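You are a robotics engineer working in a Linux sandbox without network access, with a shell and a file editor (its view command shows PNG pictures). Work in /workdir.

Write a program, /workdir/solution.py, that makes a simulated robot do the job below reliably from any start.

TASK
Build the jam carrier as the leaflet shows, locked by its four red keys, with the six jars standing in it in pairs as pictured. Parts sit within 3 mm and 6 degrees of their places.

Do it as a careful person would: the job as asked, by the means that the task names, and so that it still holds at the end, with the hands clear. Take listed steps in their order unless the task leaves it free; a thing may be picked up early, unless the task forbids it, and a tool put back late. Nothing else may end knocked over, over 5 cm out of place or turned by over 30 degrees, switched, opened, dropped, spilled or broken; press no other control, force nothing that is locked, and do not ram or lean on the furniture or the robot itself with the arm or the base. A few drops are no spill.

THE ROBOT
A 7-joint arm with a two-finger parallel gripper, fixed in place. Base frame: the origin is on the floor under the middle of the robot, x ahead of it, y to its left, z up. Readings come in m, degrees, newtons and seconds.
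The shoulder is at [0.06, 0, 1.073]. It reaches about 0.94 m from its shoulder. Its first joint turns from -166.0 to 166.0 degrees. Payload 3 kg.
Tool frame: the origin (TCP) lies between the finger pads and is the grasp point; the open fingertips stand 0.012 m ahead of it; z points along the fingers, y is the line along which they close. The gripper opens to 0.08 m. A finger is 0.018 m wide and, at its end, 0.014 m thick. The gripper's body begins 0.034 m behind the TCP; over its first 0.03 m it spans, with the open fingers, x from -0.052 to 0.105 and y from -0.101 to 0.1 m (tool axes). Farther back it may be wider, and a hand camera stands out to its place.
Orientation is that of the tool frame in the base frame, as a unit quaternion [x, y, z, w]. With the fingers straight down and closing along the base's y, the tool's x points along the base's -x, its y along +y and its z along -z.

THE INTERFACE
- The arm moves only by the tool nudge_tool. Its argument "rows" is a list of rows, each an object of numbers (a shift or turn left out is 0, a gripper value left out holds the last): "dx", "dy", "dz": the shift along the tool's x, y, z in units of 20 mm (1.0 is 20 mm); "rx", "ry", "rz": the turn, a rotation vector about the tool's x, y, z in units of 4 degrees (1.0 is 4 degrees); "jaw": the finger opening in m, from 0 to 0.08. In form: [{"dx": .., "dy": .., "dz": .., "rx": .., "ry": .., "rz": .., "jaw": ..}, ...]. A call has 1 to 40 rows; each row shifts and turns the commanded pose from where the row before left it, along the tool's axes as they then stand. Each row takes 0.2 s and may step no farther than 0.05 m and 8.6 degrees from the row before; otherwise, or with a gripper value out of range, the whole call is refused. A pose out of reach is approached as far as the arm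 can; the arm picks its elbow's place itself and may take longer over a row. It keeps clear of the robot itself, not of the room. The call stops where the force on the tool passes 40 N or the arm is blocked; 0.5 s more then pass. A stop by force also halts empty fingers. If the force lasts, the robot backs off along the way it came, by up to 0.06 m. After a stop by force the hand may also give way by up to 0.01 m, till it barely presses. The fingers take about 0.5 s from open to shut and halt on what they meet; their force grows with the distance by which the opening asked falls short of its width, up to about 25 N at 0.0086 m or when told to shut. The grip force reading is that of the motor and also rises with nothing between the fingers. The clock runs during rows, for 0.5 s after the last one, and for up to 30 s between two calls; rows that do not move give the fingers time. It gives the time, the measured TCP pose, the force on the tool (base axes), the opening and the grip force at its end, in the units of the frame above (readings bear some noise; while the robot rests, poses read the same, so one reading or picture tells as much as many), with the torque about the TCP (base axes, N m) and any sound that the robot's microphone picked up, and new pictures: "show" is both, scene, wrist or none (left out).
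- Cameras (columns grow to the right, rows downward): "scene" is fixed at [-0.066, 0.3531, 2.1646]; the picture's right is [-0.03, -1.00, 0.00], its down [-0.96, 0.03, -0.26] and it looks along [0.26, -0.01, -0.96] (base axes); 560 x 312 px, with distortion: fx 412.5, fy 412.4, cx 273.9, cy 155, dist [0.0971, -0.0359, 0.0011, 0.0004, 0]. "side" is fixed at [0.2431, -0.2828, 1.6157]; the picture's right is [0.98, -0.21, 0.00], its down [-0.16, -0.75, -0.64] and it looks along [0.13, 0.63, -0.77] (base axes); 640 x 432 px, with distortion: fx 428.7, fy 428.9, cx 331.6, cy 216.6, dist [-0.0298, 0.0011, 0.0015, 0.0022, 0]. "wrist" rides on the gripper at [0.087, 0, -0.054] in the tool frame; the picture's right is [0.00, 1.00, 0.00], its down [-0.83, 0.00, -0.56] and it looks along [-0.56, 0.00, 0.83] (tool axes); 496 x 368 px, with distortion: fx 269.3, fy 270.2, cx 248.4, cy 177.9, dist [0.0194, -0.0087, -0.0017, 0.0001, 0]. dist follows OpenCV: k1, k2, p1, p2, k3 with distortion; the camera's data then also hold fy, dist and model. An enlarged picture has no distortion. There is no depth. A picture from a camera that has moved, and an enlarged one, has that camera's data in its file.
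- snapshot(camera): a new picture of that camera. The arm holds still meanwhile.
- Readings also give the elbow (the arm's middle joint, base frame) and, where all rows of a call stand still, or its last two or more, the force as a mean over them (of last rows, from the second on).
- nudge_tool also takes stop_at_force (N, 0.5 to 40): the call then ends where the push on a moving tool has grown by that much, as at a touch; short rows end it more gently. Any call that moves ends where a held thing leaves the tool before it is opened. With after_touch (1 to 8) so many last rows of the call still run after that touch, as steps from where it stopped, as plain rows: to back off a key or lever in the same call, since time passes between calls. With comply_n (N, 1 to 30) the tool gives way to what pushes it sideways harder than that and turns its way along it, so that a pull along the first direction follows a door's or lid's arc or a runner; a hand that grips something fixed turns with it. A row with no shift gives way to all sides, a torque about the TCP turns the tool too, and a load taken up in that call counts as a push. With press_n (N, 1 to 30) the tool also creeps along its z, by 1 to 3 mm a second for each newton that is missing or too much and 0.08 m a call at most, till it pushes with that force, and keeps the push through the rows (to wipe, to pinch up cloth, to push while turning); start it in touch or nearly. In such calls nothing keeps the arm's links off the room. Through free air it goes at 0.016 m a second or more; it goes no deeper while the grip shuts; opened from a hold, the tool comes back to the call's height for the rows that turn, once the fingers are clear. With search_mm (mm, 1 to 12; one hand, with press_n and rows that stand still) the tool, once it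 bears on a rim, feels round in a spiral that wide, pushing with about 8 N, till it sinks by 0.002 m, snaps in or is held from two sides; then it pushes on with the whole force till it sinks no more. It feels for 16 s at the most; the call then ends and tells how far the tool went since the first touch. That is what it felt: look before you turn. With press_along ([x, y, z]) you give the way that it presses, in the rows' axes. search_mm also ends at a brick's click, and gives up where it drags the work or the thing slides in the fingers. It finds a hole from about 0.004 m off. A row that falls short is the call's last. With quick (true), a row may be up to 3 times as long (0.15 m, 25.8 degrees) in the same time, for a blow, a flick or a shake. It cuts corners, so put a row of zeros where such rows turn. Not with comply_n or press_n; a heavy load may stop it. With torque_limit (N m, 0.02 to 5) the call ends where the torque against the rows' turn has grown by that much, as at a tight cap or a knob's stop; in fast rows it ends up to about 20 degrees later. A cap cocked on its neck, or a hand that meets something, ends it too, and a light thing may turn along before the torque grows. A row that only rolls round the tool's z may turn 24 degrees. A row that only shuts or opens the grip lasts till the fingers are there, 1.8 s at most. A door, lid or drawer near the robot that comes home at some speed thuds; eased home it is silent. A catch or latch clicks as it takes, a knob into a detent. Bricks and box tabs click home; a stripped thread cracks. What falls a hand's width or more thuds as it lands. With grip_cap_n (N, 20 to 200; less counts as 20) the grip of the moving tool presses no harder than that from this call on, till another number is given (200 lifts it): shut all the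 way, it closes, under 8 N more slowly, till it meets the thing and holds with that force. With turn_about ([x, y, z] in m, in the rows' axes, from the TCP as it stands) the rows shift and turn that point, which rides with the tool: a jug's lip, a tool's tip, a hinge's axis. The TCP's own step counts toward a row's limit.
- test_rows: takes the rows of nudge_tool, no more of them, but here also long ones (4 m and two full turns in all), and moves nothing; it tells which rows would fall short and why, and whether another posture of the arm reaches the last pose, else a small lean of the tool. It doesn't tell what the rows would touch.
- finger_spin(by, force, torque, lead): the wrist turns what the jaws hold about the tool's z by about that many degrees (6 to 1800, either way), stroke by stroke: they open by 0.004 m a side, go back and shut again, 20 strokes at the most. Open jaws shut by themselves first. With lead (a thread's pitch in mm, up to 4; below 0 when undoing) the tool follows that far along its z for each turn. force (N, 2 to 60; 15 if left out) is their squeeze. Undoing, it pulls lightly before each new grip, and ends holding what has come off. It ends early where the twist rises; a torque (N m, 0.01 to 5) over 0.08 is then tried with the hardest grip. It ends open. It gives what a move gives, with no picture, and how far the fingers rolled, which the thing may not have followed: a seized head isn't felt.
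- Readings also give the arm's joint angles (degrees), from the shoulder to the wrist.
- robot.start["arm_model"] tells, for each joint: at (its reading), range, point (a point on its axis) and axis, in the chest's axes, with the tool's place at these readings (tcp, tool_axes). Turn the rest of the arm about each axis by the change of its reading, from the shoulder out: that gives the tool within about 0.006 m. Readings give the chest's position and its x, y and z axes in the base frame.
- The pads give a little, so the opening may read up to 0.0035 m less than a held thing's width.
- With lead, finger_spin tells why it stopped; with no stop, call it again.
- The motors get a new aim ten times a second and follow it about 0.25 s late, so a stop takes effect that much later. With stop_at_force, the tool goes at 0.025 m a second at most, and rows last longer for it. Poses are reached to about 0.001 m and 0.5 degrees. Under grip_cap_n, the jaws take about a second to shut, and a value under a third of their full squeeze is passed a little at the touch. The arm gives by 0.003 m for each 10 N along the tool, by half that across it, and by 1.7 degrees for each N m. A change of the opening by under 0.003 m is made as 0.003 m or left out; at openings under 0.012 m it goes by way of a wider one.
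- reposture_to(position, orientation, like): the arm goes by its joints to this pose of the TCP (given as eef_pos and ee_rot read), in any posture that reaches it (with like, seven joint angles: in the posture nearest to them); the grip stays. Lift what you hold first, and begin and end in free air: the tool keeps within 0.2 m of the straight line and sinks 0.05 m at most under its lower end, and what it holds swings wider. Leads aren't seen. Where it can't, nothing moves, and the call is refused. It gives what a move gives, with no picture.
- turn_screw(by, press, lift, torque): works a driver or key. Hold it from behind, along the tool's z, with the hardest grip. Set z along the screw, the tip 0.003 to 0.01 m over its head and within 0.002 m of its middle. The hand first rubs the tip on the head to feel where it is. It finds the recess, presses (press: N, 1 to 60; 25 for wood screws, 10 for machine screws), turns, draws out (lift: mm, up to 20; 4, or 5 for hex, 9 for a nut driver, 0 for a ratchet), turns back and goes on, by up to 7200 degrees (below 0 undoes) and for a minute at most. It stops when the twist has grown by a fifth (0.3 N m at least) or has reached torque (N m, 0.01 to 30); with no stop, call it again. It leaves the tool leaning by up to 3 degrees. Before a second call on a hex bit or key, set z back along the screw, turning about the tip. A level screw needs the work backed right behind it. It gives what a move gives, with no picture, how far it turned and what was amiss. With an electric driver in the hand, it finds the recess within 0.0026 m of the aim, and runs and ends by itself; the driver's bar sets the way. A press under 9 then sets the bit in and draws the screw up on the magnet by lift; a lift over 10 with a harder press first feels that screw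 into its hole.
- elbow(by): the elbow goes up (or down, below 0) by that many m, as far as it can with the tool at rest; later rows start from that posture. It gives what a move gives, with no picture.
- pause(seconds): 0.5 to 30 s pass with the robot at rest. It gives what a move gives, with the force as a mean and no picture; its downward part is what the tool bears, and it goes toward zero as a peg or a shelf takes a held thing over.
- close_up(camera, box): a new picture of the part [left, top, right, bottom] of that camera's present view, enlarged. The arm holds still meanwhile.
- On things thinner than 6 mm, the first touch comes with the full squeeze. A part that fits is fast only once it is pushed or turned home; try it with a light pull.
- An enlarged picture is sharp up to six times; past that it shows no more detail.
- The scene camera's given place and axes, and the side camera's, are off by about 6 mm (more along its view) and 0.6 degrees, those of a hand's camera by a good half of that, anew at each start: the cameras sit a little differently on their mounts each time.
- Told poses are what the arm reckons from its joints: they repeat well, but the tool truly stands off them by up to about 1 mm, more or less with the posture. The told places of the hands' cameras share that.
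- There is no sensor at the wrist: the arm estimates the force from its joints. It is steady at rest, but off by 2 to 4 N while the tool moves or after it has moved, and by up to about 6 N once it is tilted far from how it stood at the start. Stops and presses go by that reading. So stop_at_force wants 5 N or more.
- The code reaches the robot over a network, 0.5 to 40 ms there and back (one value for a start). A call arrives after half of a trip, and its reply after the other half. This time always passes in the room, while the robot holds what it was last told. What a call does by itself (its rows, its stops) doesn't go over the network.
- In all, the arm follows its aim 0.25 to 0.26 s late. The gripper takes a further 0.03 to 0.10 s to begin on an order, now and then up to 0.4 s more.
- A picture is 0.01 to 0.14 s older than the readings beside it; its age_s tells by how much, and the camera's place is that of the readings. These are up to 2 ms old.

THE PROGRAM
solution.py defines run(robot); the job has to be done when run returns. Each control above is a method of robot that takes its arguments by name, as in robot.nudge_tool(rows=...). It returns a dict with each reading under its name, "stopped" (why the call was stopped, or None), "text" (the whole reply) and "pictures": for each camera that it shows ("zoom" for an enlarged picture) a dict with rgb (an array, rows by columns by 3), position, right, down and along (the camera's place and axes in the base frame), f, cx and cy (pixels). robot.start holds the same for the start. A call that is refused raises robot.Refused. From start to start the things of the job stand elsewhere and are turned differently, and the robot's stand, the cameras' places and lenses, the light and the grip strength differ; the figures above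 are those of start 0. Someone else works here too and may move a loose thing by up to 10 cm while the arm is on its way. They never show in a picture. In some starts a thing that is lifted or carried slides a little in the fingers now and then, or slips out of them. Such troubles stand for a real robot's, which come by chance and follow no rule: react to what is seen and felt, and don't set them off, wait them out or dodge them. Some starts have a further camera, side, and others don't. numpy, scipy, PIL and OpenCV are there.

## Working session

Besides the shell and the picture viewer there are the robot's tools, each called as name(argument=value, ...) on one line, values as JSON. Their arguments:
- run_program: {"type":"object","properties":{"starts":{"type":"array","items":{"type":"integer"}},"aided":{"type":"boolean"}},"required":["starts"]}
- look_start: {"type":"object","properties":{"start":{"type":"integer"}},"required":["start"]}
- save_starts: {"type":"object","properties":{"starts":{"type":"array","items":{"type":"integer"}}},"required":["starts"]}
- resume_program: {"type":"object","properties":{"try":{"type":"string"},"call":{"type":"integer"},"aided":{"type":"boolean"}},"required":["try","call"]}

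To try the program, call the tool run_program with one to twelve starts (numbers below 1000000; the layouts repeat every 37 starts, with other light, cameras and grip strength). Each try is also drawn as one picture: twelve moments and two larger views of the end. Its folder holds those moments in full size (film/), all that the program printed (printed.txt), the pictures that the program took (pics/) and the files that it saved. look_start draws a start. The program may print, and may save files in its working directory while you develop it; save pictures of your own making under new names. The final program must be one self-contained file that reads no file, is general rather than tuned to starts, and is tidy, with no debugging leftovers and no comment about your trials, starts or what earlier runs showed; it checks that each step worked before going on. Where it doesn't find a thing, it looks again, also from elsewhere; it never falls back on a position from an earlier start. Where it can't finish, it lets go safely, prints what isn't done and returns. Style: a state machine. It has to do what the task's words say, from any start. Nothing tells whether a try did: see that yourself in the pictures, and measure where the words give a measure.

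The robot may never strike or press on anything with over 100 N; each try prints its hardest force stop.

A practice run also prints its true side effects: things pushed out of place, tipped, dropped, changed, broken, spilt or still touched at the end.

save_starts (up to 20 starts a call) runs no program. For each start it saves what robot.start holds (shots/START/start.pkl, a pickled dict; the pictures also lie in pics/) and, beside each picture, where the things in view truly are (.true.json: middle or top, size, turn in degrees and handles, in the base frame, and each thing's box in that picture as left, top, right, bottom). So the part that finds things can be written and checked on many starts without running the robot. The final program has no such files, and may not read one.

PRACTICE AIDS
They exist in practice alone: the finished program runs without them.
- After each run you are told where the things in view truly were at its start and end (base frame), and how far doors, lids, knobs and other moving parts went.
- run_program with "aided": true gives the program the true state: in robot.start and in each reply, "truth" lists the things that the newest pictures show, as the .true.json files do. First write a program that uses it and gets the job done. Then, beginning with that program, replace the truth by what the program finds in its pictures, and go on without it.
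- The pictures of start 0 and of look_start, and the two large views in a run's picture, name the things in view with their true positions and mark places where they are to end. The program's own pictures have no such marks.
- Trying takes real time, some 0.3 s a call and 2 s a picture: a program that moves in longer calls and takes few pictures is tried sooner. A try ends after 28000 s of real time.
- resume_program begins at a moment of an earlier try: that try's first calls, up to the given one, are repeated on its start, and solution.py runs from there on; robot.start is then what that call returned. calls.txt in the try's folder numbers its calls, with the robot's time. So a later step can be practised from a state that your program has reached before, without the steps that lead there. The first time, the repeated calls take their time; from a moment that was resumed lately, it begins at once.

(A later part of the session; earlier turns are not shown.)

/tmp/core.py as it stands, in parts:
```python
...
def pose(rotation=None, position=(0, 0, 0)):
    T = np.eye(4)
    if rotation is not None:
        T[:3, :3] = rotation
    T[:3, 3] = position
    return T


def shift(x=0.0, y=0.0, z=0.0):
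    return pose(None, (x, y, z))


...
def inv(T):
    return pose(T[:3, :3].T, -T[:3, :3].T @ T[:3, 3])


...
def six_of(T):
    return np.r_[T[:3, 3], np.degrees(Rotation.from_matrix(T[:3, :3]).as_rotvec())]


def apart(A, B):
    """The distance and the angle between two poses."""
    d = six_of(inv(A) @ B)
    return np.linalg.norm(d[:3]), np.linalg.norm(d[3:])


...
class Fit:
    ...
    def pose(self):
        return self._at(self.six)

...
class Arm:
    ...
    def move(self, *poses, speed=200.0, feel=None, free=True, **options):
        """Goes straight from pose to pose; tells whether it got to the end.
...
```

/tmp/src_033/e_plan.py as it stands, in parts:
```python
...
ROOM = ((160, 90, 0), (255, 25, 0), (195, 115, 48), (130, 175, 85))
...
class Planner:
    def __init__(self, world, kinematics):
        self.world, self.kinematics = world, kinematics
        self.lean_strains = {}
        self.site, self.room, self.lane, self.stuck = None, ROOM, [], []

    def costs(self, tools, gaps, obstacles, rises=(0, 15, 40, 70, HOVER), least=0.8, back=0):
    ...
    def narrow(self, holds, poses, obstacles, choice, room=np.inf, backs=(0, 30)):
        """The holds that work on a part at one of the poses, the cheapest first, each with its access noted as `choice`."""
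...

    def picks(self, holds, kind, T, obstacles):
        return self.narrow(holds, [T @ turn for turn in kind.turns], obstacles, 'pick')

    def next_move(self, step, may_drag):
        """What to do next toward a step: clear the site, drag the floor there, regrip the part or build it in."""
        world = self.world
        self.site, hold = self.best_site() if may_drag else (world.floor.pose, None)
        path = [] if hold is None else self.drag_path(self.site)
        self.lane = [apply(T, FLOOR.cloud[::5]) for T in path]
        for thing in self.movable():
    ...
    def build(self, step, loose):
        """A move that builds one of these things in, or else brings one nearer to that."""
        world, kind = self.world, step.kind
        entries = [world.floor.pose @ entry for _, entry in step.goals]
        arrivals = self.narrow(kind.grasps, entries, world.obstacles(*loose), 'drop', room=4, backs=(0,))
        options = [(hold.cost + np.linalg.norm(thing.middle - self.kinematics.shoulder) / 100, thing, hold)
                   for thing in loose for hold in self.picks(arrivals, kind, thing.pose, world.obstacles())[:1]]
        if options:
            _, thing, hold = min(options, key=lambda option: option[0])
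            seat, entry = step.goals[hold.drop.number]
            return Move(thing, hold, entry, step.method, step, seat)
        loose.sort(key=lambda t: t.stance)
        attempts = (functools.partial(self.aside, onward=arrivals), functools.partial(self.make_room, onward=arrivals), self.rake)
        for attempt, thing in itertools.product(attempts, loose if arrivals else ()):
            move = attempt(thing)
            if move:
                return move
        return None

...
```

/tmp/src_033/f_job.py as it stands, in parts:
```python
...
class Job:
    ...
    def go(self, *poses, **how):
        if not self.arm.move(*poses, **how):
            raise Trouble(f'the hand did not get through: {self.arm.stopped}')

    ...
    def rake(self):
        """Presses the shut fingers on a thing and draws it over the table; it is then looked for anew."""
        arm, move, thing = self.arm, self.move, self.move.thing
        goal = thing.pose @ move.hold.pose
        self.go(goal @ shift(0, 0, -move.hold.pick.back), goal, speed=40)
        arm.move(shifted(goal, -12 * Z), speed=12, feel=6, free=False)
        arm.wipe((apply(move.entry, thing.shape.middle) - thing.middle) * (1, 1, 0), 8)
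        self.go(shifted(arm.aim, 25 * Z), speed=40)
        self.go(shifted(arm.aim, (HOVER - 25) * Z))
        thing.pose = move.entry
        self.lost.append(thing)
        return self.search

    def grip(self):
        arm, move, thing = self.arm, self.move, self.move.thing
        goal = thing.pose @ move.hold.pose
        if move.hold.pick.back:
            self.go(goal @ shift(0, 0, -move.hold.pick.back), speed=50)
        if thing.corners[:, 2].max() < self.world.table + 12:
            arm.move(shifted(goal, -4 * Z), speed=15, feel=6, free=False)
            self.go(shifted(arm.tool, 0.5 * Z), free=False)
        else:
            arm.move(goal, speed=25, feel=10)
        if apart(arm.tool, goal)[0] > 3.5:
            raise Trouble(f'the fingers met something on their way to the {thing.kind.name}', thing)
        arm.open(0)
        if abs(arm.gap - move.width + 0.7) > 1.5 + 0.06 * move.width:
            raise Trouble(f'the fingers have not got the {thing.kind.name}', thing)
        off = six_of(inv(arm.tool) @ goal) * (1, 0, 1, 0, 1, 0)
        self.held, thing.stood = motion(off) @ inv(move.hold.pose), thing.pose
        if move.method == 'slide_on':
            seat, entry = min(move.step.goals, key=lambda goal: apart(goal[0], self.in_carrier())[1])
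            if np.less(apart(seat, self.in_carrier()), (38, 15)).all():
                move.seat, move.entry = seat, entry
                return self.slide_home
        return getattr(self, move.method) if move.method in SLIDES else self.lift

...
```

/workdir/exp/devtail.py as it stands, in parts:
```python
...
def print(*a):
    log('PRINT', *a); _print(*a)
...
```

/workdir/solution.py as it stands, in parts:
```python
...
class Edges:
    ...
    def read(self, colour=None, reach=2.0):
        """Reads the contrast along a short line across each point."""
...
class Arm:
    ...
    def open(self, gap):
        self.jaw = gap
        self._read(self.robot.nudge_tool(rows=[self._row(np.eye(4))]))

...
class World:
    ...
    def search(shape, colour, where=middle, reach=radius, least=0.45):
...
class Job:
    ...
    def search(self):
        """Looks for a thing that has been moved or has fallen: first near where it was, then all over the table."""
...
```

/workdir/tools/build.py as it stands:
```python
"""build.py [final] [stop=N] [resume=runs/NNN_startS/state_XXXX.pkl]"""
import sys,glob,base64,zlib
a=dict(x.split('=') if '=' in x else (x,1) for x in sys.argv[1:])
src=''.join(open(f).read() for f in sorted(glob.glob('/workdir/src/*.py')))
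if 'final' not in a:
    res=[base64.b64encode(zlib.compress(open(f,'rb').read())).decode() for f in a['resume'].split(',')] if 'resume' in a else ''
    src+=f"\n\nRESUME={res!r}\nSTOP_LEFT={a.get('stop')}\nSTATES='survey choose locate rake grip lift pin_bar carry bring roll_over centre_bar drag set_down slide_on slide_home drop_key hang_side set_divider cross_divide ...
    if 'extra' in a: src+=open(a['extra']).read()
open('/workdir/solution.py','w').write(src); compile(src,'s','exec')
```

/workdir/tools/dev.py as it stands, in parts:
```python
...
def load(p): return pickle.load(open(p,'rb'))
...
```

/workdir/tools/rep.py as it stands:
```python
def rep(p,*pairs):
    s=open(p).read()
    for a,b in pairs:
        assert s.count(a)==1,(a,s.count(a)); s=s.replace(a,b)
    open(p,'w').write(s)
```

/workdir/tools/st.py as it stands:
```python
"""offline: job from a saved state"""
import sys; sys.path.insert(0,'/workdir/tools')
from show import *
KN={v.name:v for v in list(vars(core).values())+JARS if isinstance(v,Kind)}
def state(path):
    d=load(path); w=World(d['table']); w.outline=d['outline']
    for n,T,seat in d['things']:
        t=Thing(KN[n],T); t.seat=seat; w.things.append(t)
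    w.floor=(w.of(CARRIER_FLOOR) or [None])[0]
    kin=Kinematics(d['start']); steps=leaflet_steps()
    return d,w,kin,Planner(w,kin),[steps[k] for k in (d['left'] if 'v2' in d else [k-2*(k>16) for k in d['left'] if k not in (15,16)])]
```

```bash
cd /workdir && cat > /tmp/e1.py <<'E'
import sys; sys.path.insert(0,'/workdir/tools')
from rep import rep
rep('src/e_plan.py',
 ("""        self.site, self.room, self.lane, self.stuck = None, ROOM, [], []
""","""        self.site, self.room, self.lane, self.stuck, self.balked = None, ROOM, [], [], []
"""),
 ("""    def picks(self, holds, kind, T, obstacles):
        return self.narrow(holds, [T @ turn for turn in kind.turns], obstacles, 'pick')
""","""    def picks(self, holds, kind, T, obstacles):
        \"\"\"The holds that can take a part at a pose; those like one in which the fingers have just failed come last.\"\"\"
        def failures(hold):
            tool = T @ kind.turns[hold.pick.number] @ hold.pose
            return sum(apart(tool, other)[0] < 15 and np.abs(np.diag(inv(tool) @ other)).min() > 0.95 for other in self.balked)

        found = self.narrow(holds, [T @ turn for turn in kind.turns], obstacles, 'pick')
        return sorted(found, key=lambda hold: failures(hold) // 2)
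"""),
 ("""        loose.sort(key=lambda t: t.stance)
        attempts = (functools.partial(self.aside, onward=arrivals), functools.partial(self.make_room, onward=arrivals), self.rake)
""","""        loose.sort(key=lambda t: t.stance)
        attempts = [functools.partial(self.aside, onward=arrivals), functools.partial(self.make_room, onward=arrivals)]
        attempts.insert(0 if len(self.balked) > 2 else 2, self.rake)
"""))
rep('src/f_job.py',
 ("""        goal = thing.pose @ move.hold.pose
        if move.hold.pick.back:
            self.go(goal @ shift(0, 0, -move.hold.pick.back), speed=50)
""","""        goal = thing.pose @ move.hold.pose
        self.planner.balked.append(goal)
        if move.hold.pick.back:
            self.go(goal @ shift(0, 0, -move.hold.pick.back), speed=50)
"""),
 ("""        off = six_of(inv(arm.tool) @ goal) * (1, 0, 1, 0, 1, 0)
""","""        self.planner.balked.clear()
        off = six_of(inv(arm.tool) @ goal) * (1, 0, 1, 0, 1, 0)
"""),
 ("""        thing.pose = move.entry
        self.lost.append(thing)
        return self.search
""","""        thing.pose = move.entry
        self.planner.balked.clear()
        self.lost.append(thing)
        return self.search
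"""))
E
python /tmp/e1.py && cat > /tmp/r42b.py <<'E'
import sys; sys.path.insert(0,'/workdir/tools')
from st import *
np.set_printoptions(precision=1,suppress=True,linewidth=200)
d,w,kin,pl,steps=state('runs/033_start42/state_0168.pkl')
for k in range(6):
    t=time.time(); m=pl.next_move(steps[0],False)
    th=m.thing; goal=th.pose@th.kind.turns[m.hold.pick.number]@m.hold.pose
    print(k,m.method,m.width,goal[:3,3],goal[:3,2].round(2),goal[:3,1].round(2),'%.0fs'%(time.time()-t))
    pl.balked.append(goal)
E
cat tools/show.py | head -12; OMP_NUM_THREADS=1 python /tmp/r42b.py
```

```text
"""show.py RUNDIR n1 n2 ... : pictures with the last fits drawn (cyan) ; suffix r = raw"""
import sys; sys.path.insert(0,'/workdir/tools')
from dev import *
def getpic(d,n):
    r=load(f'{d}/p{n:03d}.pkl'); p=Picture(dict(rgb=r['rgb'],f=r['f'][0],fy=r['f'][1],cx=r['c'][0],cy=r['c'][1]),r['tool'],inv(r['tool'])@r['camera'],fingers(r['tool'],r['gap']),r['grey'])
    p.rgb=r['rgb'].astype(np.float32); p.truth=r.get('truth'); p.gap=r['gap']; return p
def getfits(d):
    out=[]; f=open(f'{d}/fits.pkl','rb')
    while True:
        try: x=pickle.load(f)
        except EOFError: return out
        x['shape']=getattr(core,x['shape']) if isinstance(x['shape'],str) else Group([(getattr(core,n),T) for n,T in x['shape']])
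0 set_down 14.5 [206.7 495.6 762.3] [-0.2  0.4 -0.9] [0.4 0.9 0.2] 1s
1 set_down 14.5 [206.7 495.6 762.3] [-0.2  0.4 -0.9] [0.4 0.9 0.2] 1s
2 set_down 14.5 [206.7 495.6 762.3] [-0.2  0.4 -0.9] [0.4 0.9 0.2] 1s
3 rake 0 [284.3 552.3 780.6] [-0.2  0.4 -0.9] [0.9 0.5 0. ] 3s
4 rake 0 [284.3 552.3 780.6] [-0.2  0.4 -0.9] [0.9 0.5 0. ] 3s
5 rake 0 [284.3 552.3 780.6] [-0.2  0.4 -0.9] [0.9 0.5 0. ] 3s
```

```bash
cd /workdir && python - <<'E'
import pickle
d=pickle.load(open('runs/033_start42/state_0168.pkl','rb')); print(d['left'],d['calls'])
E
python tools/build.py stop=15 resume=runs/033_start42/state_0168.pkl && python -c "import runpy; runpy.run_path('solution.py')" && echo ok
```

```text
[1, 2, 3, 4, 5, 6, 7, 8, 9, 10, 11, 12, 13, 14, 15, 16] 168
ok
```

resume_program(try="033_start42", call=168)

```text
start 42: the program ran to its end; ended at 872 s after 261 calls; force stops 0; side effects: none; picture: runs/034_start42/film.png
truly, at the start (base frame, m): carrier floor middle [0.44, 0.484, 0.752], turned 136.0 degrees; carrier end middle [0.254, 0.722, 0.827], turned -32.0 degrees; carrier side middle [0.109, 0.682, 0.771], turned -40.0 degrees; short divider middle [0.003, 0.666, 0.766], turned -40.0 degrees; carrier end middle [0.28, 0.765, 0.827], turned -32.0 degrees; carrier side middle [0.135, 0.712, 0.771], turned -40.0 degrees; short divider middle [0.113, 0.575, 0.766], turned -40.0 degrees; long divider middle [0.084, 0.651, 0.769], turned -40.0 degrees; handle bar middle [0.279, 0.374, 0.748], turned -44.0 degrees; wooden key middle [0.556, 0.263, 0.759], turned 126.0 degrees; wooden key middle [0.391, 0.266, 0.759], turned 69.0 degrees; wooden key middle [0.496, 0.306, 0.759], turned 53.0 degrees; wooden key middle [0.565, 0.089, 0.763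], turned -45.0 degrees; damson jam jar middle [0.679, 0.278, 0.777], turned -80.0 degrees; damson jam jar middle [0.623, 0.342, 0.777], turned 47.0 degrees; quince jam jar middle [0.721, 0.131, 0.777], turned 118.0 degrees
truly, at the end (base frame, m): carrier floor middle [0.459, 0.501, 0.752], turned 146.0 degrees; carrier end middle [0.538, 0.447, 0.819], turned -124.0 degrees; carrier side middle [0.105, 0.685, 0.771], turned -40.0 degrees; short divider middle [0.003, 0.666, 0.766], turned -40.0 degrees; carrier end middle [0.381, 0.554, 0.819], turned 56.0 degrees; carrier side middle [0.135, 0.713, 0.771], turned -40.0 degrees; short divider middle [0.113, 0.575, 0.766], turned -40.0 degrees; long divider middle [0.084, 0.651, 0.769], turned -40.0 degrees; handle bar middle [0.279, 0.374, 0.748], turned -44.0 degrees; wooden key middle [0.556, 0.263, 0.759], turned 126.0 degrees; wooden key middle [0.391, 0.266, 0.759], turned 69.0 degrees; wooden key middle [0.496, 0.306, 0.759], turned 53.0 degrees; wooden key middle [0.565, 0.089, 0.763], turned -45.0 degrees; damson jam jar middle [0.679, 0.278, 0.777], turned -80.0 degrees; damson jam jar middle [0.774, 0.216, 0.777], turned 66.0 degrees; quince jam jar middle [0.721, 0.131, 0.777], turned 118.0 degrees
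steps left 15 troubles 6
```

```bash
cd /workdir && grep -E "^==|TROUBLE|RESULT|FOUND" runs/034_start42/log.txt | cut -c1-150 | head -70
```

```text
== choose left 16 call 168 t 0 cpu 1 mb 93 q [65. 9. -21. 121. 4. 51. -50.]
== locate end call 168 t 0 cpu 2 mb 117 q [65. 9. -21. 121. 4. 51. -50.]
== grip end call 174 t 321.7 cpu 2 mb 140 q [79. 26. -4. 132. 80. 21. 22.]
TROUBLE the fingers met something on their way to the end call 175 pic 63
== recover end call 175 t 323.5 cpu 2 mb 140 q [78. 29. -3. 131. 83. 20. 19.]
== search end call 177 t 326.3 cpu 2 mb 140 q [81. 13. -7. 139. 62. 24. 39.]
FOUND end [64, 65, 66] (array([237. , 562. , 769.9]), 'up', array([-0.3, 0.9, -0.2]))
FOUND end [67, 68] (array([236.7, 561.8, 769.8]), 'up', array([0.3, -0.9, -0.2]))
== choose left 16 call 192 t 374.0 cpu 32 mb 280 q [46. 8. -1. 121. 0. 51. -47.]
== locate end call 192 t 374.0 cpu 33 mb 280 q [46. 8. -1. 121. 0. 51. -47.]
== grip end call 198 t 381.8 cpu 34 mb 280 q [60. 27. 16. 133. 68. 11. 32.]
TROUBLE the fingers met something on their way to the end call 199 pic 73
== recover end call 199 t 383.6 cpu 34 mb 280 q [58. 30. 18. 132. 70. 10. 28.]
== search end call 201 t 386.4 cpu 34 mb 280 q [63. 12. 11. 140. 54. 19. 47.]
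FOUND end [74, 75, 76] (array([237.1, 561.5, 769.6]), 'up', array([0.3, -0.9, -0.2]))
FOUND end [77, 78] (array([237.2, 562.2, 769.5]), 'up', array([-0.3, 0.9, -0.2]))
== choose left 16 call 216 t 435.8 cpu 63 mb 282 q [58. 9. -13. 121. 2. 51. -49.]
== locate end call 216 t 435.8 cpu 64 mb 282 q [58. 9. -13. 121. 2. 51. -49.]
== grip end call 222 t 443.7 cpu 65 mb 282 q [74. 26. 2. 132. 76. 17. 28.]
TROUBLE the fingers met something on their way to the end call 223 pic 83
== recover end call 223 t 445.5 cpu 65 mb 282 q [73. 29. 3. 131. 79. 16. 24.]
== search end call 225 t 448.3 cpu 65 mb 282 q [76. 12. -2. 139. 58. 22. 46.]
FOUND end [84, 85, 86] (array([237.2, 561.9, 769.3]), 'up', array([0.3, -0.9, -0.2]))
FOUND end [87, 88] (array([236.7, 561.2, 770.1]), 'up', array([0.3, -0.9, -0.2]))
== choose left 16 call 241 t 498.0 cpu 94 mb 282 q [44. 9. 1. 121. -0. 51. -47.]
== locate end call 241 t 498.0 cpu 98 mb 282 q [44. 9. 1. 121. -0. 51. -47.]
== rake end call 248 t 509.3 cpu 98 mb 282 q [60. 31. 7. 121. 53. 20. 77.]
== search end call 253 t 516.2 cpu 98 mb 282 q [61. 24. 3. 121. 45. 28. 85.]
FOUND end [94, 95, 96] (array([254. , 564.8, 769.]), 'up', array([0.3, -0.9, -0.2]))
FOUND end [97, 98] (array([253.5, 564.9, 769.5]), 'up', array([0.3, -0.9, -0.2]))
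== choose left 16 call 268 t 565.2 cpu 127 mb 282 q [60. 9. -15. 121. 3. 51. -49.]
== locate end call 268 t 565.2 cpu 129 mb 282 q [60. 9. -15. 121. 3. 51. -49.]
== grip end call 274 t 572.9 cpu 129 mb 282 q [74. 27. -2. 131. 68. 22. 26.]
TROUBLE the fingers met something on their way to the end call 275 pic 103
== recover end call 275 t 574.5 cpu 129 mb 282 q [73. 30. -1. 129. 71. 21. 24.]
== search end call 277 t 577.3 cpu 129 mb 282 q [76. 14. -6. 136. 54. 27. 41.]
FOUND end [104, 105, 106] (array([254.8, 564.7, 768.5]), 'up', array([0.3, -0.9, -0.2]))
FOUND end [107, 108] (array([254.6, 564.8, 769.]), 'up', array([0.3, -0.9, -0.2]))
== choose left 16 call 292 t 625.4 cpu 159 mb 282 q [67. 9. -22. 121. 4. 51. -50.]
== locate end call 292 t 625.4 cpu 160 mb 282 q [67. 9. -22. 121. 4. 51. -50.]
== grip end call 298 t 633.3 cpu 160 mb 282 q [80. 27. -8. 131. 70. 24. 26.]
TROUBLE the fingers met something on their way to the end call 299 pic 113
== recover end call 299 t 634.9 cpu 160 mb 282 q [79. 30. -7. 129. 73. 23. 23.]
== search end call 301 t 637.7 cpu 160 mb 282 q [82. 14. -12. 136. 54. 28. 40.]
FOUND end [114, 115, 116] (array([255.2, 564. , 768.7]), 'up', array([0.3, -0.9, -0.2]))
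FOUND end [117, 118] (array([255.2, 564.4, 769.]), 'up', array([0.3, -0.9, -0.2]))
== choose left 16 call 316 t 683.9 cpu 188 mb 282 q [46. 8. -1. 121. 0. 50. -47.]
== locate end call 316 t 683.9 cpu 190 mb 282 q [46. 8. -1. 121. 0. 50. -47.]
== grip end call 322 t 691.6 cpu 190 mb 282 q [59. 27. 12. 132. 58. 16. 32.]
TROUBLE the fingers met something on their way to the end call 323 pic 123
== recover end call 323 t 693.2 cpu 190 mb 282 q [58. 30. 14. 131. 60. 15. 30.]
== search end call 325 t 696.0 cpu 190 mb 282 q [61. 14. 8. 137. 47. 24. 45.]
FOUND end [124, 125, 126] (array([256.5, 562.7, 767.8]), 'up', array([-0.3, 0.9, -0.2]))
FOUND end [127, 128] (array([255.8, 562.6, 769.]), 'up', array([0.3, -0.9, -0.2]))
== choose left 16 call 340 t 742.8 cpu 218 mb 282 q [59. 9. -14. 121. 3. 51. -49.]
== locate end call 340 t 742.8 cpu 222 mb 282 q [59. 9. -14. 121. 3. 51. -49.]
== rake end call 346 t 750.5 cpu 222 mb 282 q [55. 33. 11. 119. 48. 21. -101.]
== search end call 351 t 757.7 cpu 222 mb 282 q [54. 21. 10. 126. 45. 25. -97.]
FOUND end [134, 135, 136] (array([252.4, 542.6, 755.3]), 'up', array([-0.1, 1. , -0.1]))
FOUND end [137, 138] (array([252.1, 542.2, 756.3]), 'up', array([-0.1, 1. , -0.1]))
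== choose left 16 call 367 t 806.1 cpu 250 mb 282 q [50. 9. -5. 121. 1. 51. -47.]
== locate end call 367 t 806.1 cpu 251 mb 282 q [50. 9. -5. 121. 1. 51. -47.]
== grip end call 373 t 812.5 cpu 252 mb 282 q [50. 26. 18. 138. 7. 12. -102.]
== lift end call 375 t 815.2 cpu 252 mb 282 q [51. 30. 16. 137. 5. 9. -101.]
== carry end call 376 t 817.1 cpu 252 mb 282 q [51. 24. 17. 138. 8. 14. -102.]
== bring end call 377 t 817.1 cpu 252 mb 282 q [51. 24. 17. 138. 8. 14. -102.]
== set_down end call 387 t 828.0 cpu 252 mb 282 q [80. 14. 4. 147. -127. 79. -105.]
== release end call 390 t 831.0 cpu 252 mb 282 q [82. 22. 2. 145. -129. 82. -101.]
== verify end call 395 t 836.6 cpu 253 mb 282 q [82. 1. 5. 154. -123. 75. -111.]
== choose left 16 call 395 t 836.6 cpu 253 mb 282 q [82. 1. 5. 154. -123. 75. -111.]
```

```bash
cd /workdir && sed -i 's/attempts.insert(0 if len(self.balked) > 2 else 2, self.rake)/attempts.insert(0 if len(self.balked) > 1 else 2, self.rake)/' src/e_plan.py && grep -n "balked" src/*.py && cp -r src /tmp/src_035
python tools/build.py final && python -c "import runpy; runpy.run_path('solution.py')" && wc -l solution.py && awk '{ if (length($0)>m) m=length($0) } END {print "longest", m}' solution.py
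python - <<'E'
import ast,re,collections
s=open('/workdir/solution.py').read(); t=ast.parse(s)
words=collections.Counter(re.findall(r'[A-Za-z_]\w*',s))
defs=[n.name for n in ast.walk(t) if isinstance(n,(ast.FunctionDef,ast.ClassDef))]
names=[n.id for n in ast.walk(t) if isinstance(n,ast.Name) and isinstance(n.ctx,ast.Store)]
attrs=[n.attr for n in ast.walk(t) if isinstance(n,ast.Attribute) and isinstance(n.ctx,ast.Store)]
print('once:',sorted({w for w in defs+names+attrs if words[w]==1}))
print('prints:',[l.strip()[:90] for l in s.split('\n') if 'print(' in l])
print('suspicious:',[l.strip()[:100] for l in s.split('\n') if re.search(r'\b(truth|pickle|debug|TODO|trial|earlier run|start \d)|[^.\w]open\(',l)])
E
grep -n "^import\|^from" solution.py; sed -n 1,14p solution.py
```

```text
src/e_plan.py:75:        self.site, self.room, self.lane, self.stuck, self.balked = None, ROOM, [], [], []
src/e_plan.py:108:            return sum(apart(tool, other)[0] < 15 and np.abs(np.diag(inv(tool) @ other)).min() > 0.95 for other in self.balked)
src/e_plan.py:172:        attempts.insert(0 if len(self.balked) > 1 else 2, self.rake)
src/f_job.py:306:        self.planner.balked.clear()
src/f_job.py:313:        self.planner.balked.append(goal)
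src/f_job.py:326:        self.planner.balked.clear()
2493 solution.py
longest 138
once: []
prints: ["print(f'The {thing.kind.name} does not look as if it is in its place.')", "print(f'Stopped because {self.troubles[-1]}. Not done:', ', '.join(left) or 'the last look"]
suspicious: ['trials = np.vstack([leaders, np.resize(leaders, (count, 6)) + cloud])', 'poses = self._at(trials)', 'score -= 0.004 * ((trials / self.slack) ** 2).sum(1)', 'leaders.append(trials[score.argmax()])', 'score[np.linalg.norm((trials - leaders[-1]) * lever, axis=1) < 1.5 * width] = -np.inf', 'def _overlap(self, skin, trials):', '"""For each trial pose: the share of the surface that shows in the colour less the share that shows ', 'turns, places = trials[:, :3, :3].transpose(0, 2, 1), trials[:, :3, 3]', 'score = np.zeros(len(trials))', 'def _outline(self, rim, trials, blur):', '"""For each trial pose: the share of its edges that lie on like edges of the pictures."""', 'turns, places = trials[:, :3, :3].transpose(0, 2, 1), trials[:, :3, 3]', 'points, score = rim[:, :3] @ turns + places[:, None], np.zeros(len(trials))', 'trials = motion(np.c_[places, np.zeros((count, 2)), random.uniform(0, period, count)])', 'trials = trials @ motion(tumbled * random.normal(size=(count, 6)) * (0, 0, 0, 22, 22, 0)) @ pose(res', 'scores, climbers = rate(trials, 0.1 * shape.radius), 60 * most if tumbled else 10 * most', 'leaders = self._distinct(trials, scores, 0.25 * shape.radius, shape.radius, int(climbers * (4 * shar', 'trials = np.repeat(leaders, size[1], axis=0)', 'trials[:, :3, :3], trials[:, :3, 3] = steps[:, :3, :3] @ trials[:, :3, :3], trials[:, :3, 3] + steps', 'scores = rate(trials, 0.4 * width)', 'trials, scores = trials[best], scores[best]', 'return [T @ shift(*-shape.middle) for T in self._distinct(trials, scores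, 0.3 * shape.radius, shape.', 'def _distinct(trials, score, gap, lever, most):', 'marks = (trials[:, :3] * np.r_[np.full(3, 0.7 * lever), 1]).reshape(len(trials), -1)', 'return trials[best]', 'def open(self, gap):']
2:import collections
3:import copy
4:import functools
5:import itertools
7:import cv2
8:import numpy as np
9:from scipy.ndimage import gaussian_filter1d
10:from scipy.spatial import ConvexHull, cKDTree
11:from scipy.spatial.transform import Rotation
"""Builds the jam carrier. Lengths are in mm, angles in degrees, poses are 4 x 4 matrices."""
import collections
import copy
import functools
import itertools

import cv2
import numpy as np
from scipy.ndimage import gaussian_filter1d
from scipy.spatial import ConvexHull, cKDTree
from scipy.spatial.transform import Rotation

X, Y, Z = np.eye(3)
```

```bash
cd /workdir && OMP_NUM_THREADS=1 timeout 400 python tools/plantest.py "[0,8]" 2>&1 | tail -8 | cut -c1-220; df -h /workdir | tail -1; free -m | head -2; ps aux --sort=-%cpu | head -4 | cut -c1-150
```

```text
0:  [set_down quince jar 0]37/75 [drag floor 0] e51/53 e47/53 k88/99 [set_down key 0]29/45 k31/68 s67/124 s79/125 l112/184 s165/212 s65/173F q79/124 quince jar@8129/184 damson jar@8105/135 damson jar@8145/184 tomato jar@
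8:  [set_down bar 18]45/69 [drag floor 0] e50/53 e53/54 k192/204F k97/184 s91/124 s111/176 l73/118 s119/146 s94/145 q48/124 quince jar@877/124 damson jar@875/124 damson jar@872/124 tomato jar@849/124 tomato jar@22108/184
/dev/vda        252G   16G   66G  20% /
               total        used        free      shared  buff/cache   available
Mem:            3984         420        3420          13         434        3563
USER       PID %CPU %MEM    VSZ   RSS TTY      STAT START   TIME COMMAND
root         1  0.3  0.3  69188 15724 ?        S<Ll Dec29   6:21 /process_api --firecracker-init --addr 0.0.0.0:2024 --max-ws-buffer-size 32768 --bloc
root        51  0.2  0.0      0     0 ?        S    Dec29   5:02 [kswapd0]
```

```bash
cd /workdir && cat src/*.py | cmp - solution.py && echo "final build in place" && grep -c "development only" solution.py; md5sum solution.py; ls runs | tail -3
```

```text
final build in place
0
e09c71c1d1c3b5b28a0b6c86fb1bcfe1  solution.py
033_start56
033_start62
034_start42
```

run_program(starts=[27,28,29,30,31], aided=false)

```text
start 27: the program ran to its end; ended at 1181 s after 858 calls; force stops 0; side effects: none; picture: runs/035_start27/film.png
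truly, at the start (base frame, m): carrier floor middle [0.364, 0.472, 0.752], turned 135.0 degrees; carrier end middle [0.323, 0.695, 0.827], turned -51.0 degrees; carrier side middle [0.124, 0.665, 0.771], turned -42.0 degrees; short divider middle [0.017, 0.654, 0.766], turned -42.0 degrees; carrier end middle [0.362, 0.727, 0.827], turned -51.0 degrees; carrier side middle [0.151, 0.695, 0.771], turned -42.0 degrees; short divider middle [0.122, 0.558, 0.766], turned -42.0 degrees; long divider middle [0.097, 0.636, 0.769], turned -42.0 degrees; handle bar middle [0.262, 0.403, 0.748], turned -48.0 degrees; wooden key middle [0.432, 0.315, 0.759], turned 34.0 degrees; wooden key middle [0.4, 0.21, 0.759], turned -59.0 degrees; wooden key middle [0.597, 0.177, 0.759], turned -156.0 degrees; wooden key middle [0.626, 0.151, 0.748], turned -38.0 degrees; damson jam jar middle [0.713, 0.327, 0.777], turned -45.0 degrees; damson jam jar middle [0.549, 0.341, 0.777], turned -26.0 degrees; quince jam jar middle [0.708, 0.152, 0.777], turned -93.0 degrees
truly, at the end (base frame, m): carrier floor middle [0.504, 0.481, 0.752], turned 155.0 degrees; carrier end middle [0.59, 0.44, 0.819], turned -115.0 degrees; carrier side middle [0.476, 0.422, 0.787], turned -25.0 degrees; short divider middle [0.531, 0.467, 0.782], turned -116.0 degrees; carrier end middle [0.417, 0.52, 0.819], turned -115.0 degrees; carrier side middle [0.53, 0.538, 0.787], turned 155.0 degrees; short divider middle [0.475, 0.493, 0.782], turned 65.0 degrees; long divider middle [0.503, 0.48, 0.779], turned 155.0 degrees; handle bar middle [0.503, 0.48, 0.875], turned 155.0 degrees; wooden key middle [0.602, 0.434, 0.882], turned 155.0 degrees; wooden key middle [0.404, 0.526, 0.763], turned 155.0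 degrees; wooden key middle [0.404, 0.526, 0.882], turned 155.0 degrees; wooden key middle [0.603, 0.434, 0.763], turned -25.0 degrees; damson jam jar middle [0.546, 0.425, 0.801], turned 37.0 degrees; damson jam jar middle [0.573, 0.483, 0.801], turned 136.0 degrees; quince jam jar middle [0.519, 0.508, 0.801], turned 140.0 degrees

start 28: the program ran to its end; ended at 1084 s after 794 calls; force stops 0; side effects: none; picture: runs/035_start28/film.png
truly, at the start (base frame, m): carrier floor middle [0.326, 0.488, 0.752], turned -120.0 degrees; carrier end middle [0.153, 0.662, 0.827], turned -46.0 degrees; carrier side middle [0.061, 0.591, 0.771], turned -47.0 degrees; short divider middle [-0.046, 0.588, 0.766], turned -47.0 degrees; carrier end middle [0.189, 0.697, 0.827], turned -46.0 degrees; carrier side middle [0.091, 0.618, 0.771], turned -47.0 degrees; short divider middle [0.051, 0.484, 0.766], turned -47.0 degrees; long divider middle [0.032, 0.563, 0.769], turned -47.0 degrees; handle bar middle [0.231, 0.308, 0.748], turned 148.0 degrees; wooden key middle [0.352, 0.326, 0.759], turned 104.0 degrees; wooden key middle [0.401, 0.141, 0.763], turned -48.0 degrees; wooden key middle [0.482, 0.137, 0.759], turned 113.0 degrees; wooden key middle [0.519, 0.094, 0.759], turned 44.0 degrees; damson jam jar middle [0.638, 0.348, 0.777], turned 116.0 degrees; damson jam jar middle [0.463, 0.349, 0.777], turned -127.0 degrees; quince jam jar middle [0.598, 0.098, 0.777], turned -75.0 degrees
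truly, at the end (base frame, m): carrier floor middle [0.423, 0.417, 0.752], turned -80.0 degrees; carrier end middle [0.439, 0.323, 0.819], turned 10.0 degrees; carrier side middle [0.36, 0.407, 0.787], turned -80.0 degrees; short divider middle [0.418, 0.447, 0.782], turned -171.0 degrees; carrier end middle [0.407, 0.511, 0.82], turned -170.0 degrees; carrier side middle [0.486, 0.428, 0.787], turned -80.0 degrees; short divider middle [0.428, 0.387, 0.782], turned -171.0 degrees; long divider middle [0.423, 0.417, 0.779], turned -81.0 degrees; handle bar middle [0.423, 0.417, 0.876], turned 100.0 degrees; wooden key middle [0.441, 0.309, 0.763], turned -81.0 degrees; wooden key middle [0.405, 0.524, 0.883], turned 100.0 degrees; wooden key middle [0.405, 0.525, 0.763], turned -80.0 degrees; wooden key middle [0.441, 0.31, 0.882], turned 100.0 degrees; damson jam jar middle [0.465, 0.361, 0.801], turned -65.0 degrees; damson jam jar middle [0.403, 0.351, 0.801], turned -134.0 degrees; quince jam jar middle [0.455, 0.421, 0.801], turned 57.0 degrees

start 29: the program ran to its end; ended at 1103 s after 830 calls; force stops 0; side effects: none; picture: runs/035_start29/film.png
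truly, at the start (base frame, m): carrier floor middle [0.295, 0.372, 0.752], turned 145.0 degrees; carrier end middle [0.27, 0.645, 0.827], turned -39.0 degrees; carrier side middle [0.084, 0.628, 0.771], turned -48.0 degrees; short divider middle [-0.023, 0.628, 0.766], turned -48.0 degrees; carrier end middle [0.301, 0.684, 0.827], turned -39.0 degrees; carrier side middle [0.114, 0.655, 0.771], turned -48.0 degrees; short divider middle [0.072, 0.522, 0.766], turned -48.0 degrees; long divider middle [0.054, 0.601, 0.769], turned -48.0 degrees; handle bar middle [0.527, 0.501, 0.748], turned 146.0 degrees; wooden key middle [0.466, 0.252, 0.759], turned 27.0 degrees; wooden key middle [0.525, 0.164, 0.759], turned -138.0 degrees; wooden key middle [0.503, 0.081, 0.763], turned -38.0 degrees; wooden key middle [0.556, 0.223, 0.759], turned 59.0 degrees; damson jam jar middle [0.669, 0.37, 0.777], turned -117.0 degrees; damson jam jar middle [0.531, 0.273, 0.777], turned -41.0 degrees; quince jam jar middle [0.829, 0.16, 0.777], turned 36.0 degrees
truly, at the end (base frame, m): carrier floor middle [0.497, 0.462, 0.752], turned 155.0 degrees; carrier end middle [0.582, 0.422, 0.82], turned 65.0 degrees; carrier side middle [0.469, 0.404, 0.787], turned -25.0 degrees; short divider middle [0.524, 0.449, 0.782], turned 64.0 degrees; carrier end middle [0.41, 0.502, 0.819], turned -115.0 degrees; carrier side middle [0.524, 0.52, 0.787], turned 155.0 degrees; short divider middle [0.469, 0.475, 0.782], turned 65.0 degrees; long divider middle [0.497, 0.462, 0.779], turned 155.0 degrees; handle bar middle [0.497, 0.462, 0.876], turned -25.0 degrees; wooden key middle [0.398, 0.508, 0.763], turned 155.0 degrees; wooden key middle [0.595, 0.416, 0.883], turned -25.0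 degrees; wooden key middle [0.595, 0.416, 0.763], turned -25.0 degrees; wooden key middle [0.398, 0.508, 0.882], turned -26.0 degrees; damson jam jar middle [0.539, 0.407, 0.801], turned 126.0 degrees; damson jam jar middle [0.567, 0.465, 0.801], turned -103.0 degrees; quince jam jar middle [0.482, 0.433, 0.801], turned -135.0 degrees

start 30: the program ran to its end; ended at 900 s after 603 calls; force stops 0; side effects: none; picture: runs/035_start30/film.png
truly, at the start (base frame, m): carrier floor middle [0.459, 0.46, 0.752], turned 129.0 degrees; carrier end middle [0.357, 0.759, 0.827], turned -43.0 degrees; carrier side middle [0.151, 0.625, 0.771], turned -53.0 degrees; short divider middle [0.044, 0.634, 0.766], turned -53.0 degrees; carrier end middle [0.391, 0.795, 0.827], turned -43.0 degrees; carrier side middle [0.183, 0.649, 0.771], turned -53.0 degrees; short divider middle [0.129, 0.52, 0.766], turned -53.0 degrees; long divider middle [0.119, 0.601, 0.769], turned -53.0 degrees; handle bar middle [0.326, 0.382, 0.748], turned 134.0 degrees; wooden key middle [0.495, 0.238, 0.759], turned 172.0 degrees; wooden key middle [0.674, 0.246, 0.759], turned 136.0 degrees; wooden key middle [0.552, 0.186, 0.748], turned 130.0 degrees; wooden key middle [0.728, 0.036, 0.759], turned -108.0 degrees; damson jam jar middle [0.746, 0.391, 0.777], turned -56.0 degrees; damson jam jar middle [0.545, 0.276, 0.777], turned -57.0 degrees; quince jam jar middle [0.711, 0.297, 0.777], turned -57.0 degrees
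truly, at the end (base frame, m): carrier floor middle [0.5, 0.518, 0.752], turned 133.0 degrees; carrier end middle [0.565, 0.449, 0.819], turned 43.0 degrees; carrier side middle [0.453, 0.475, 0.787], turned -47.0 degrees; short divider middle [0.045, 0.637, 0.766], turned -55.0 degrees; carrier end middle [0.433, 0.588, 0.82], turned -137.0 degrees; carrier side middle [0.546, 0.562, 0.787], turned 133.0 degrees; short divider middle [0.123, 0.526, 0.766], turned -55.0 degrees; long divider middle [0.124, 0.628, 0.764], turned -55.0 degrees; handle bar middle [0.326, 0.382, 0.748], turned 134.0 degrees; wooden key middle [0.495, 0.238, 0.759], turned 172.0 degrees; wooden key middle [0.674, 0.246, 0.759], turned 136.0 degrees; wooden key middle [0.574, 0.439, 0.763], turned 133.0 degrees; wooden key middle [0.425, 0.597, 0.763], turned 133.0 degrees; damson jam jar middle [0.746, 0.391, 0.777], turned -56.0 degrees; damson jam jar middle [0.545, 0.276, 0.777], turned -57.0 degrees; quince jam jar middle [0.711, 0.297, 0.777], turned -57.0 degrees
Stopped because there is no place to put the long divider down. Not done: long divider, short divider, short divider, quince jar, quince jar, damson jar, damson jar, tomato jar, tomato jar, key, key, bar

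start 31: the program ran to its end; ended at 1228 s after 992 calls; force stops 0; side effects: none; picture: runs/035_start31/film.png
truly, at the start (base frame, m): carrier floor middle [0.333, 0.47, 0.752], turned 44.0 degrees; carrier end middle [0.102, 0.712, 0.827], turned -42.0 degrees; carrier side middle [0.022, 0.602, 0.771], turned -40.0 degrees; short divider middle [-0.084, 0.587, 0.766], turned -40.0 degrees; carrier end middle [0.136, 0.749, 0.827], turned -42.0 degrees; carrier side middle [0.048, 0.632, 0.771], turned -40.0 degrees; short divider middle [0.024, 0.495, 0.766], turned -40.0 degrees; long divider middle [-0.004, 0.571, 0.769], turned -40.0 degrees; handle bar middle [0.36, 0.321, 0.748], turned 41.0 degrees; wooden key middle [0.364, 0.187, 0.763], turned -45.0 degrees; wooden key middle [0.451, 0.178, 0.759], turned 88.0 degrees; wooden key middle [0.416, 0.21, 0.759], turned 157.0 degrees; wooden key middle [0.514, 0.128, 0.759], turned 163.0 degrees; damson jam jar middle [0.604, 0.35, 0.777], turned 99.0 degrees; damson jam jar middle [0.45, 0.261, 0.777], turned -55.0 degrees; quince jam jar middle [0.584, 0.162, 0.777], turned -27.0 degrees
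truly, at the end (base frame, m): carrier floor middle [0.321, 0.478, 0.752], turned 103.0 degrees; carrier end middle [0.342, 0.384, 0.819], turned 13.0 degrees; carrier side middle [0.259, 0.463, 0.787], turned -77.0 degrees; short divider middle [0.328, 0.448, 0.782], turned -168.0 degrees; carrier end middle [0.3, 0.571, 0.819], turned -167.0 degrees; carrier side middle [0.383, 0.492, 0.787], turned -77.0 degrees; short divider middle [0.315, 0.507, 0.782], turned 13.0 degrees; long divider middle [0.321, 0.478, 0.779], turned -77.0 degrees; handle bar middle [0.321, 0.477, 0.875], turned 103.0 degrees; wooden key middle [0.297, 0.584, 0.882], turned 103.0 degrees; wooden key middle [0.297, 0.584, 0.763], turned -77.0 degrees; wooden key middle [0.345, 0.372, 0.763], turned -77.0 degrees; wooden key middle [0.345, 0.371, 0.882], turned 103.0 degrees; damson jam jar middle [0.304, 0.411, 0.801], turned -111.0 degrees; damson jam jar middle [0.366, 0.426, 0.801], turned 104.0 degrees; quince jam jar middle [0.353, 0.483, 0.801], turned -94.0 degrees
```

View /workdir/runs/035_start30/film.png

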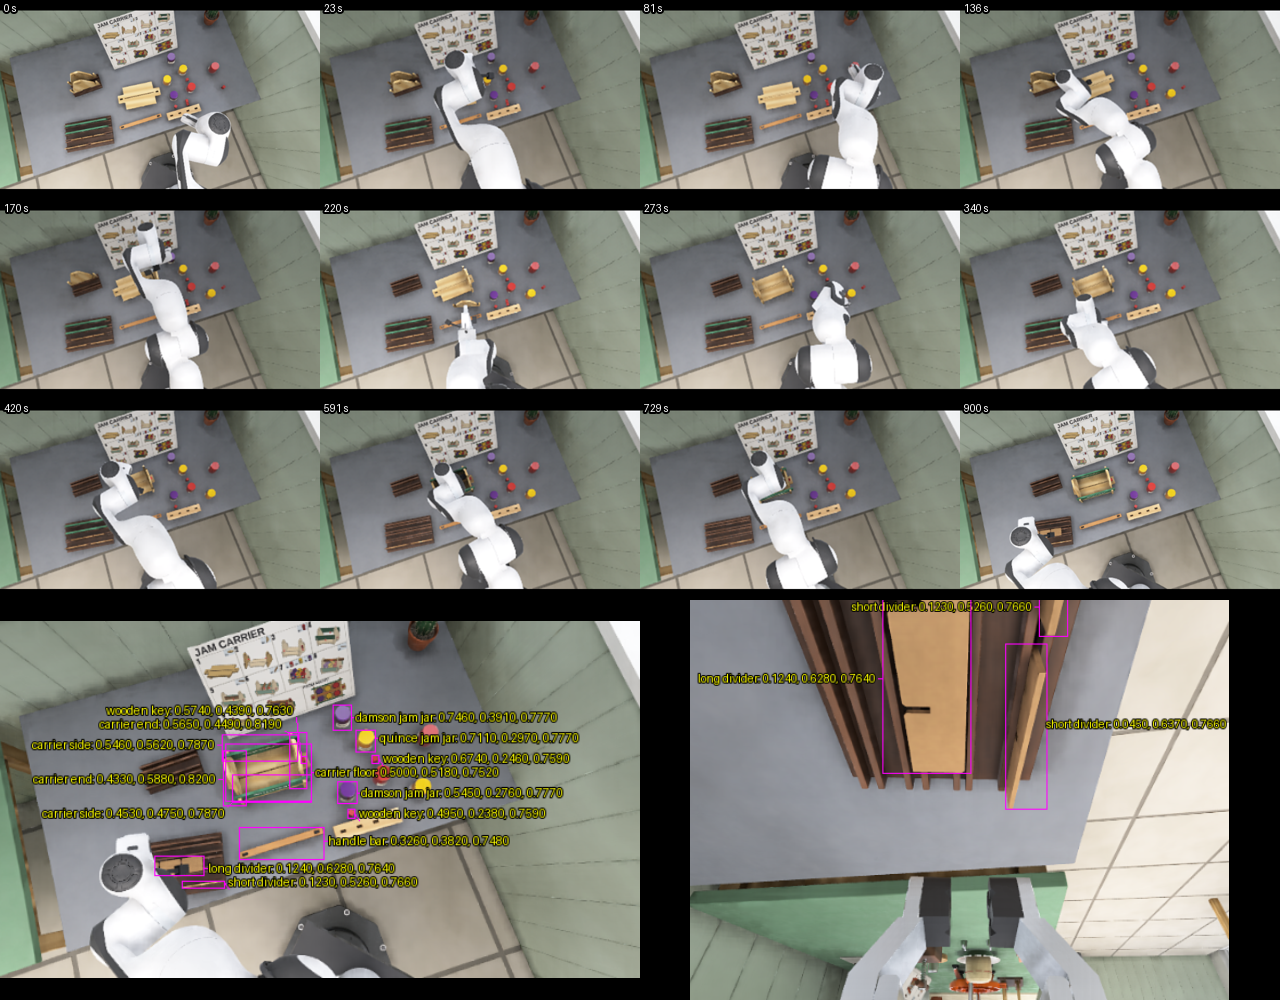

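```bash
cd /workdir; ls runs/035_start30; ls runs/035_start30/pics | wc -l; ls runs/035_start30/pics | tail -70 | grep png | tr '\n' ' '; echo; tail -150 runs/035_start30/calls.txt | awk '{printf "%s:%s:%s ", $1,$2,substr($4,1,5)}'; echo; for s in 27 28 29 30 31; do echo "-- $s"; cat runs/035_start$s/printed.txt; done
```

```text
calls.txt
film
film.png
pics
printed.txt
solution.py
370
514_zoom.png 516_wrist.png 517_zoom.png 519_wrist.png 525_wrist.png 529_wrist.png 531_wrist.png 535_wrist.png 543_wrist.png 546_wrist.png 547_wrist.png 551_wrist.png 553_wrist.png 557_wrist.png 562_wrist.png 564_wrist.png 565_wrist.png 568_wrist.png 570_wrist.png 574_wrist.png 582_wrist.png 584_wrist.png 589_wrist.png 601_wrist.png 604_wrist.png 605_wrist.png 609_wrist.png 611_wrist.png 616_wrist.png 623_wrist.png 625_wrist.png 631_wrist.png 637_wrist.png 639_wrist.png 644_wrist.png 
454:653.8:nudge 455:654.7:nudge 456:655.4:nudge 457:655.4:snaps 458:656.7:nudge 459:656.7:snaps 460:657.9:nudge 461:666.4:nudge 462:673.3:nudge 463:674.6:nudge 464:674.6:snaps 465:675.6:nudge 466:676.5:nudge 467:677.9:nudge 468:677.9:snaps 469:678.8:nudge 470:681.3:nudge 471:682.5:nudge 472:682.5:close 473:684.8:nudge 474:684.8:snaps 475:684.8:close 476:686.2:nudge 477:686.2:snaps 478:687.1:nudge 479:688.8:nudge 480:689.7:nudge 481:691.8:nudge 482:691.8:snaps 483:693.2:nudge 484:698.1:nudge 485:700.0:nudge 486:700.0:snaps 487:702.0:nudge 488:702.0:snaps 489:703.4:nudge 490:709.7:nudge 491:710.4:nudge 492:710.4:snaps 493:712.1:nudge 494:713.4:nudge 495:714.9:nudge 496:716.0:repos 497:717.0:repos 498:717.8:repos 499:718.7:repos 500:718.7:snaps 501:721.7:nudge 502:722.4:nudge 503:722.4:snaps 504:722.7:snaps 505:726.8:nudge 506:728.7:nudge 507:728.7:snaps 508:730.7:nudge 509:730.7:snaps 510:732.0:nudge 511:738.3:nudge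 512:739.0:nudge 513:739.0:snaps 514:740.7:nudge 515:742.0:nudge 516:743.6:nudge 517:745.7:nudge 518:745.7:snaps 519:748.7:nudge 520:748.7:snaps 521:748.9:snaps 522:753.1:nudge 523:755.0:nudge 524:755.0:snaps 525:757.0:nudge 526:757.0:snaps 527:758.3:nudge 528:764.6:nudge 529:765.3:nudge 530:765.3:snaps 531:767.0:nudge 532:768.3:nudge 533:770.0:nudge 534:776.4:nudge 535:777.3:nudge 536:778.0:nudge 537:778.0:snaps 538:779.3:nudge 539:779.3:snaps 540:780.5:nudge 541:789.0:nudge 542:795.9:nudge 543:797.2:nudge 544:797.2:snaps 545:798.7:nudge 546:800.0:nudge 547:801.3:repos 548:802.5:repos 549:803.4:repos 550:804.4:repos 551:805.4:repos 552:806.2:repos 553:807.0:repos 554:807.9:repos 555:808.7:repos 556:808.7:snaps 557:811.7:nudge 558:811.7:snaps 559:812.0:snaps 560:815.8:nudge 561:816.7:nudge 562:817.4:nudge 563:817.4:snaps 564:818.7:nudge 565:818.7:snaps 566:819.9:nudge 567:828.4:nudge 568:835.3:nudge 569:836.9:nudge 570:836.9:snaps 571:838.5:nudge 572:839.8:nudge 573:841.3:repos 574:842.2:repos 575:843.1:nudge 576:843.8:nudge 577:843.8:snaps 578:845.1:nudge 579:845.1:snaps 580:846.3:nudge 581:854.8:nudge 582:861.7:nudge 583:863.0:nudge 584:863.0:snaps 585:864.6:nudge 586:865.9:nudge 587:867.1:nudge 588:868.0:nudge 589:868.8:nudge 590:868.8:snaps 591:870.1:nudge 592:870.1:snaps 593:871.2:nudge 594:879.7:nudge 595:886.6:nudge 596:888.0:nudge 597:888.0:snaps 598:889.5:nudge 599:890.9:nudge 600:896.2:nudge 601:896.9:nudge 602:898.4:nudge 603:899.7:nudge 
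-- 27
-- 28
-- 29
-- 30
Stopped because there is no place to put the long divider down. Not done: long divider, short divider, short divider, quince jar, quince jar, damson jar, damson jar, tomato jar, tomato jar, key, key, bar
-- 31
```

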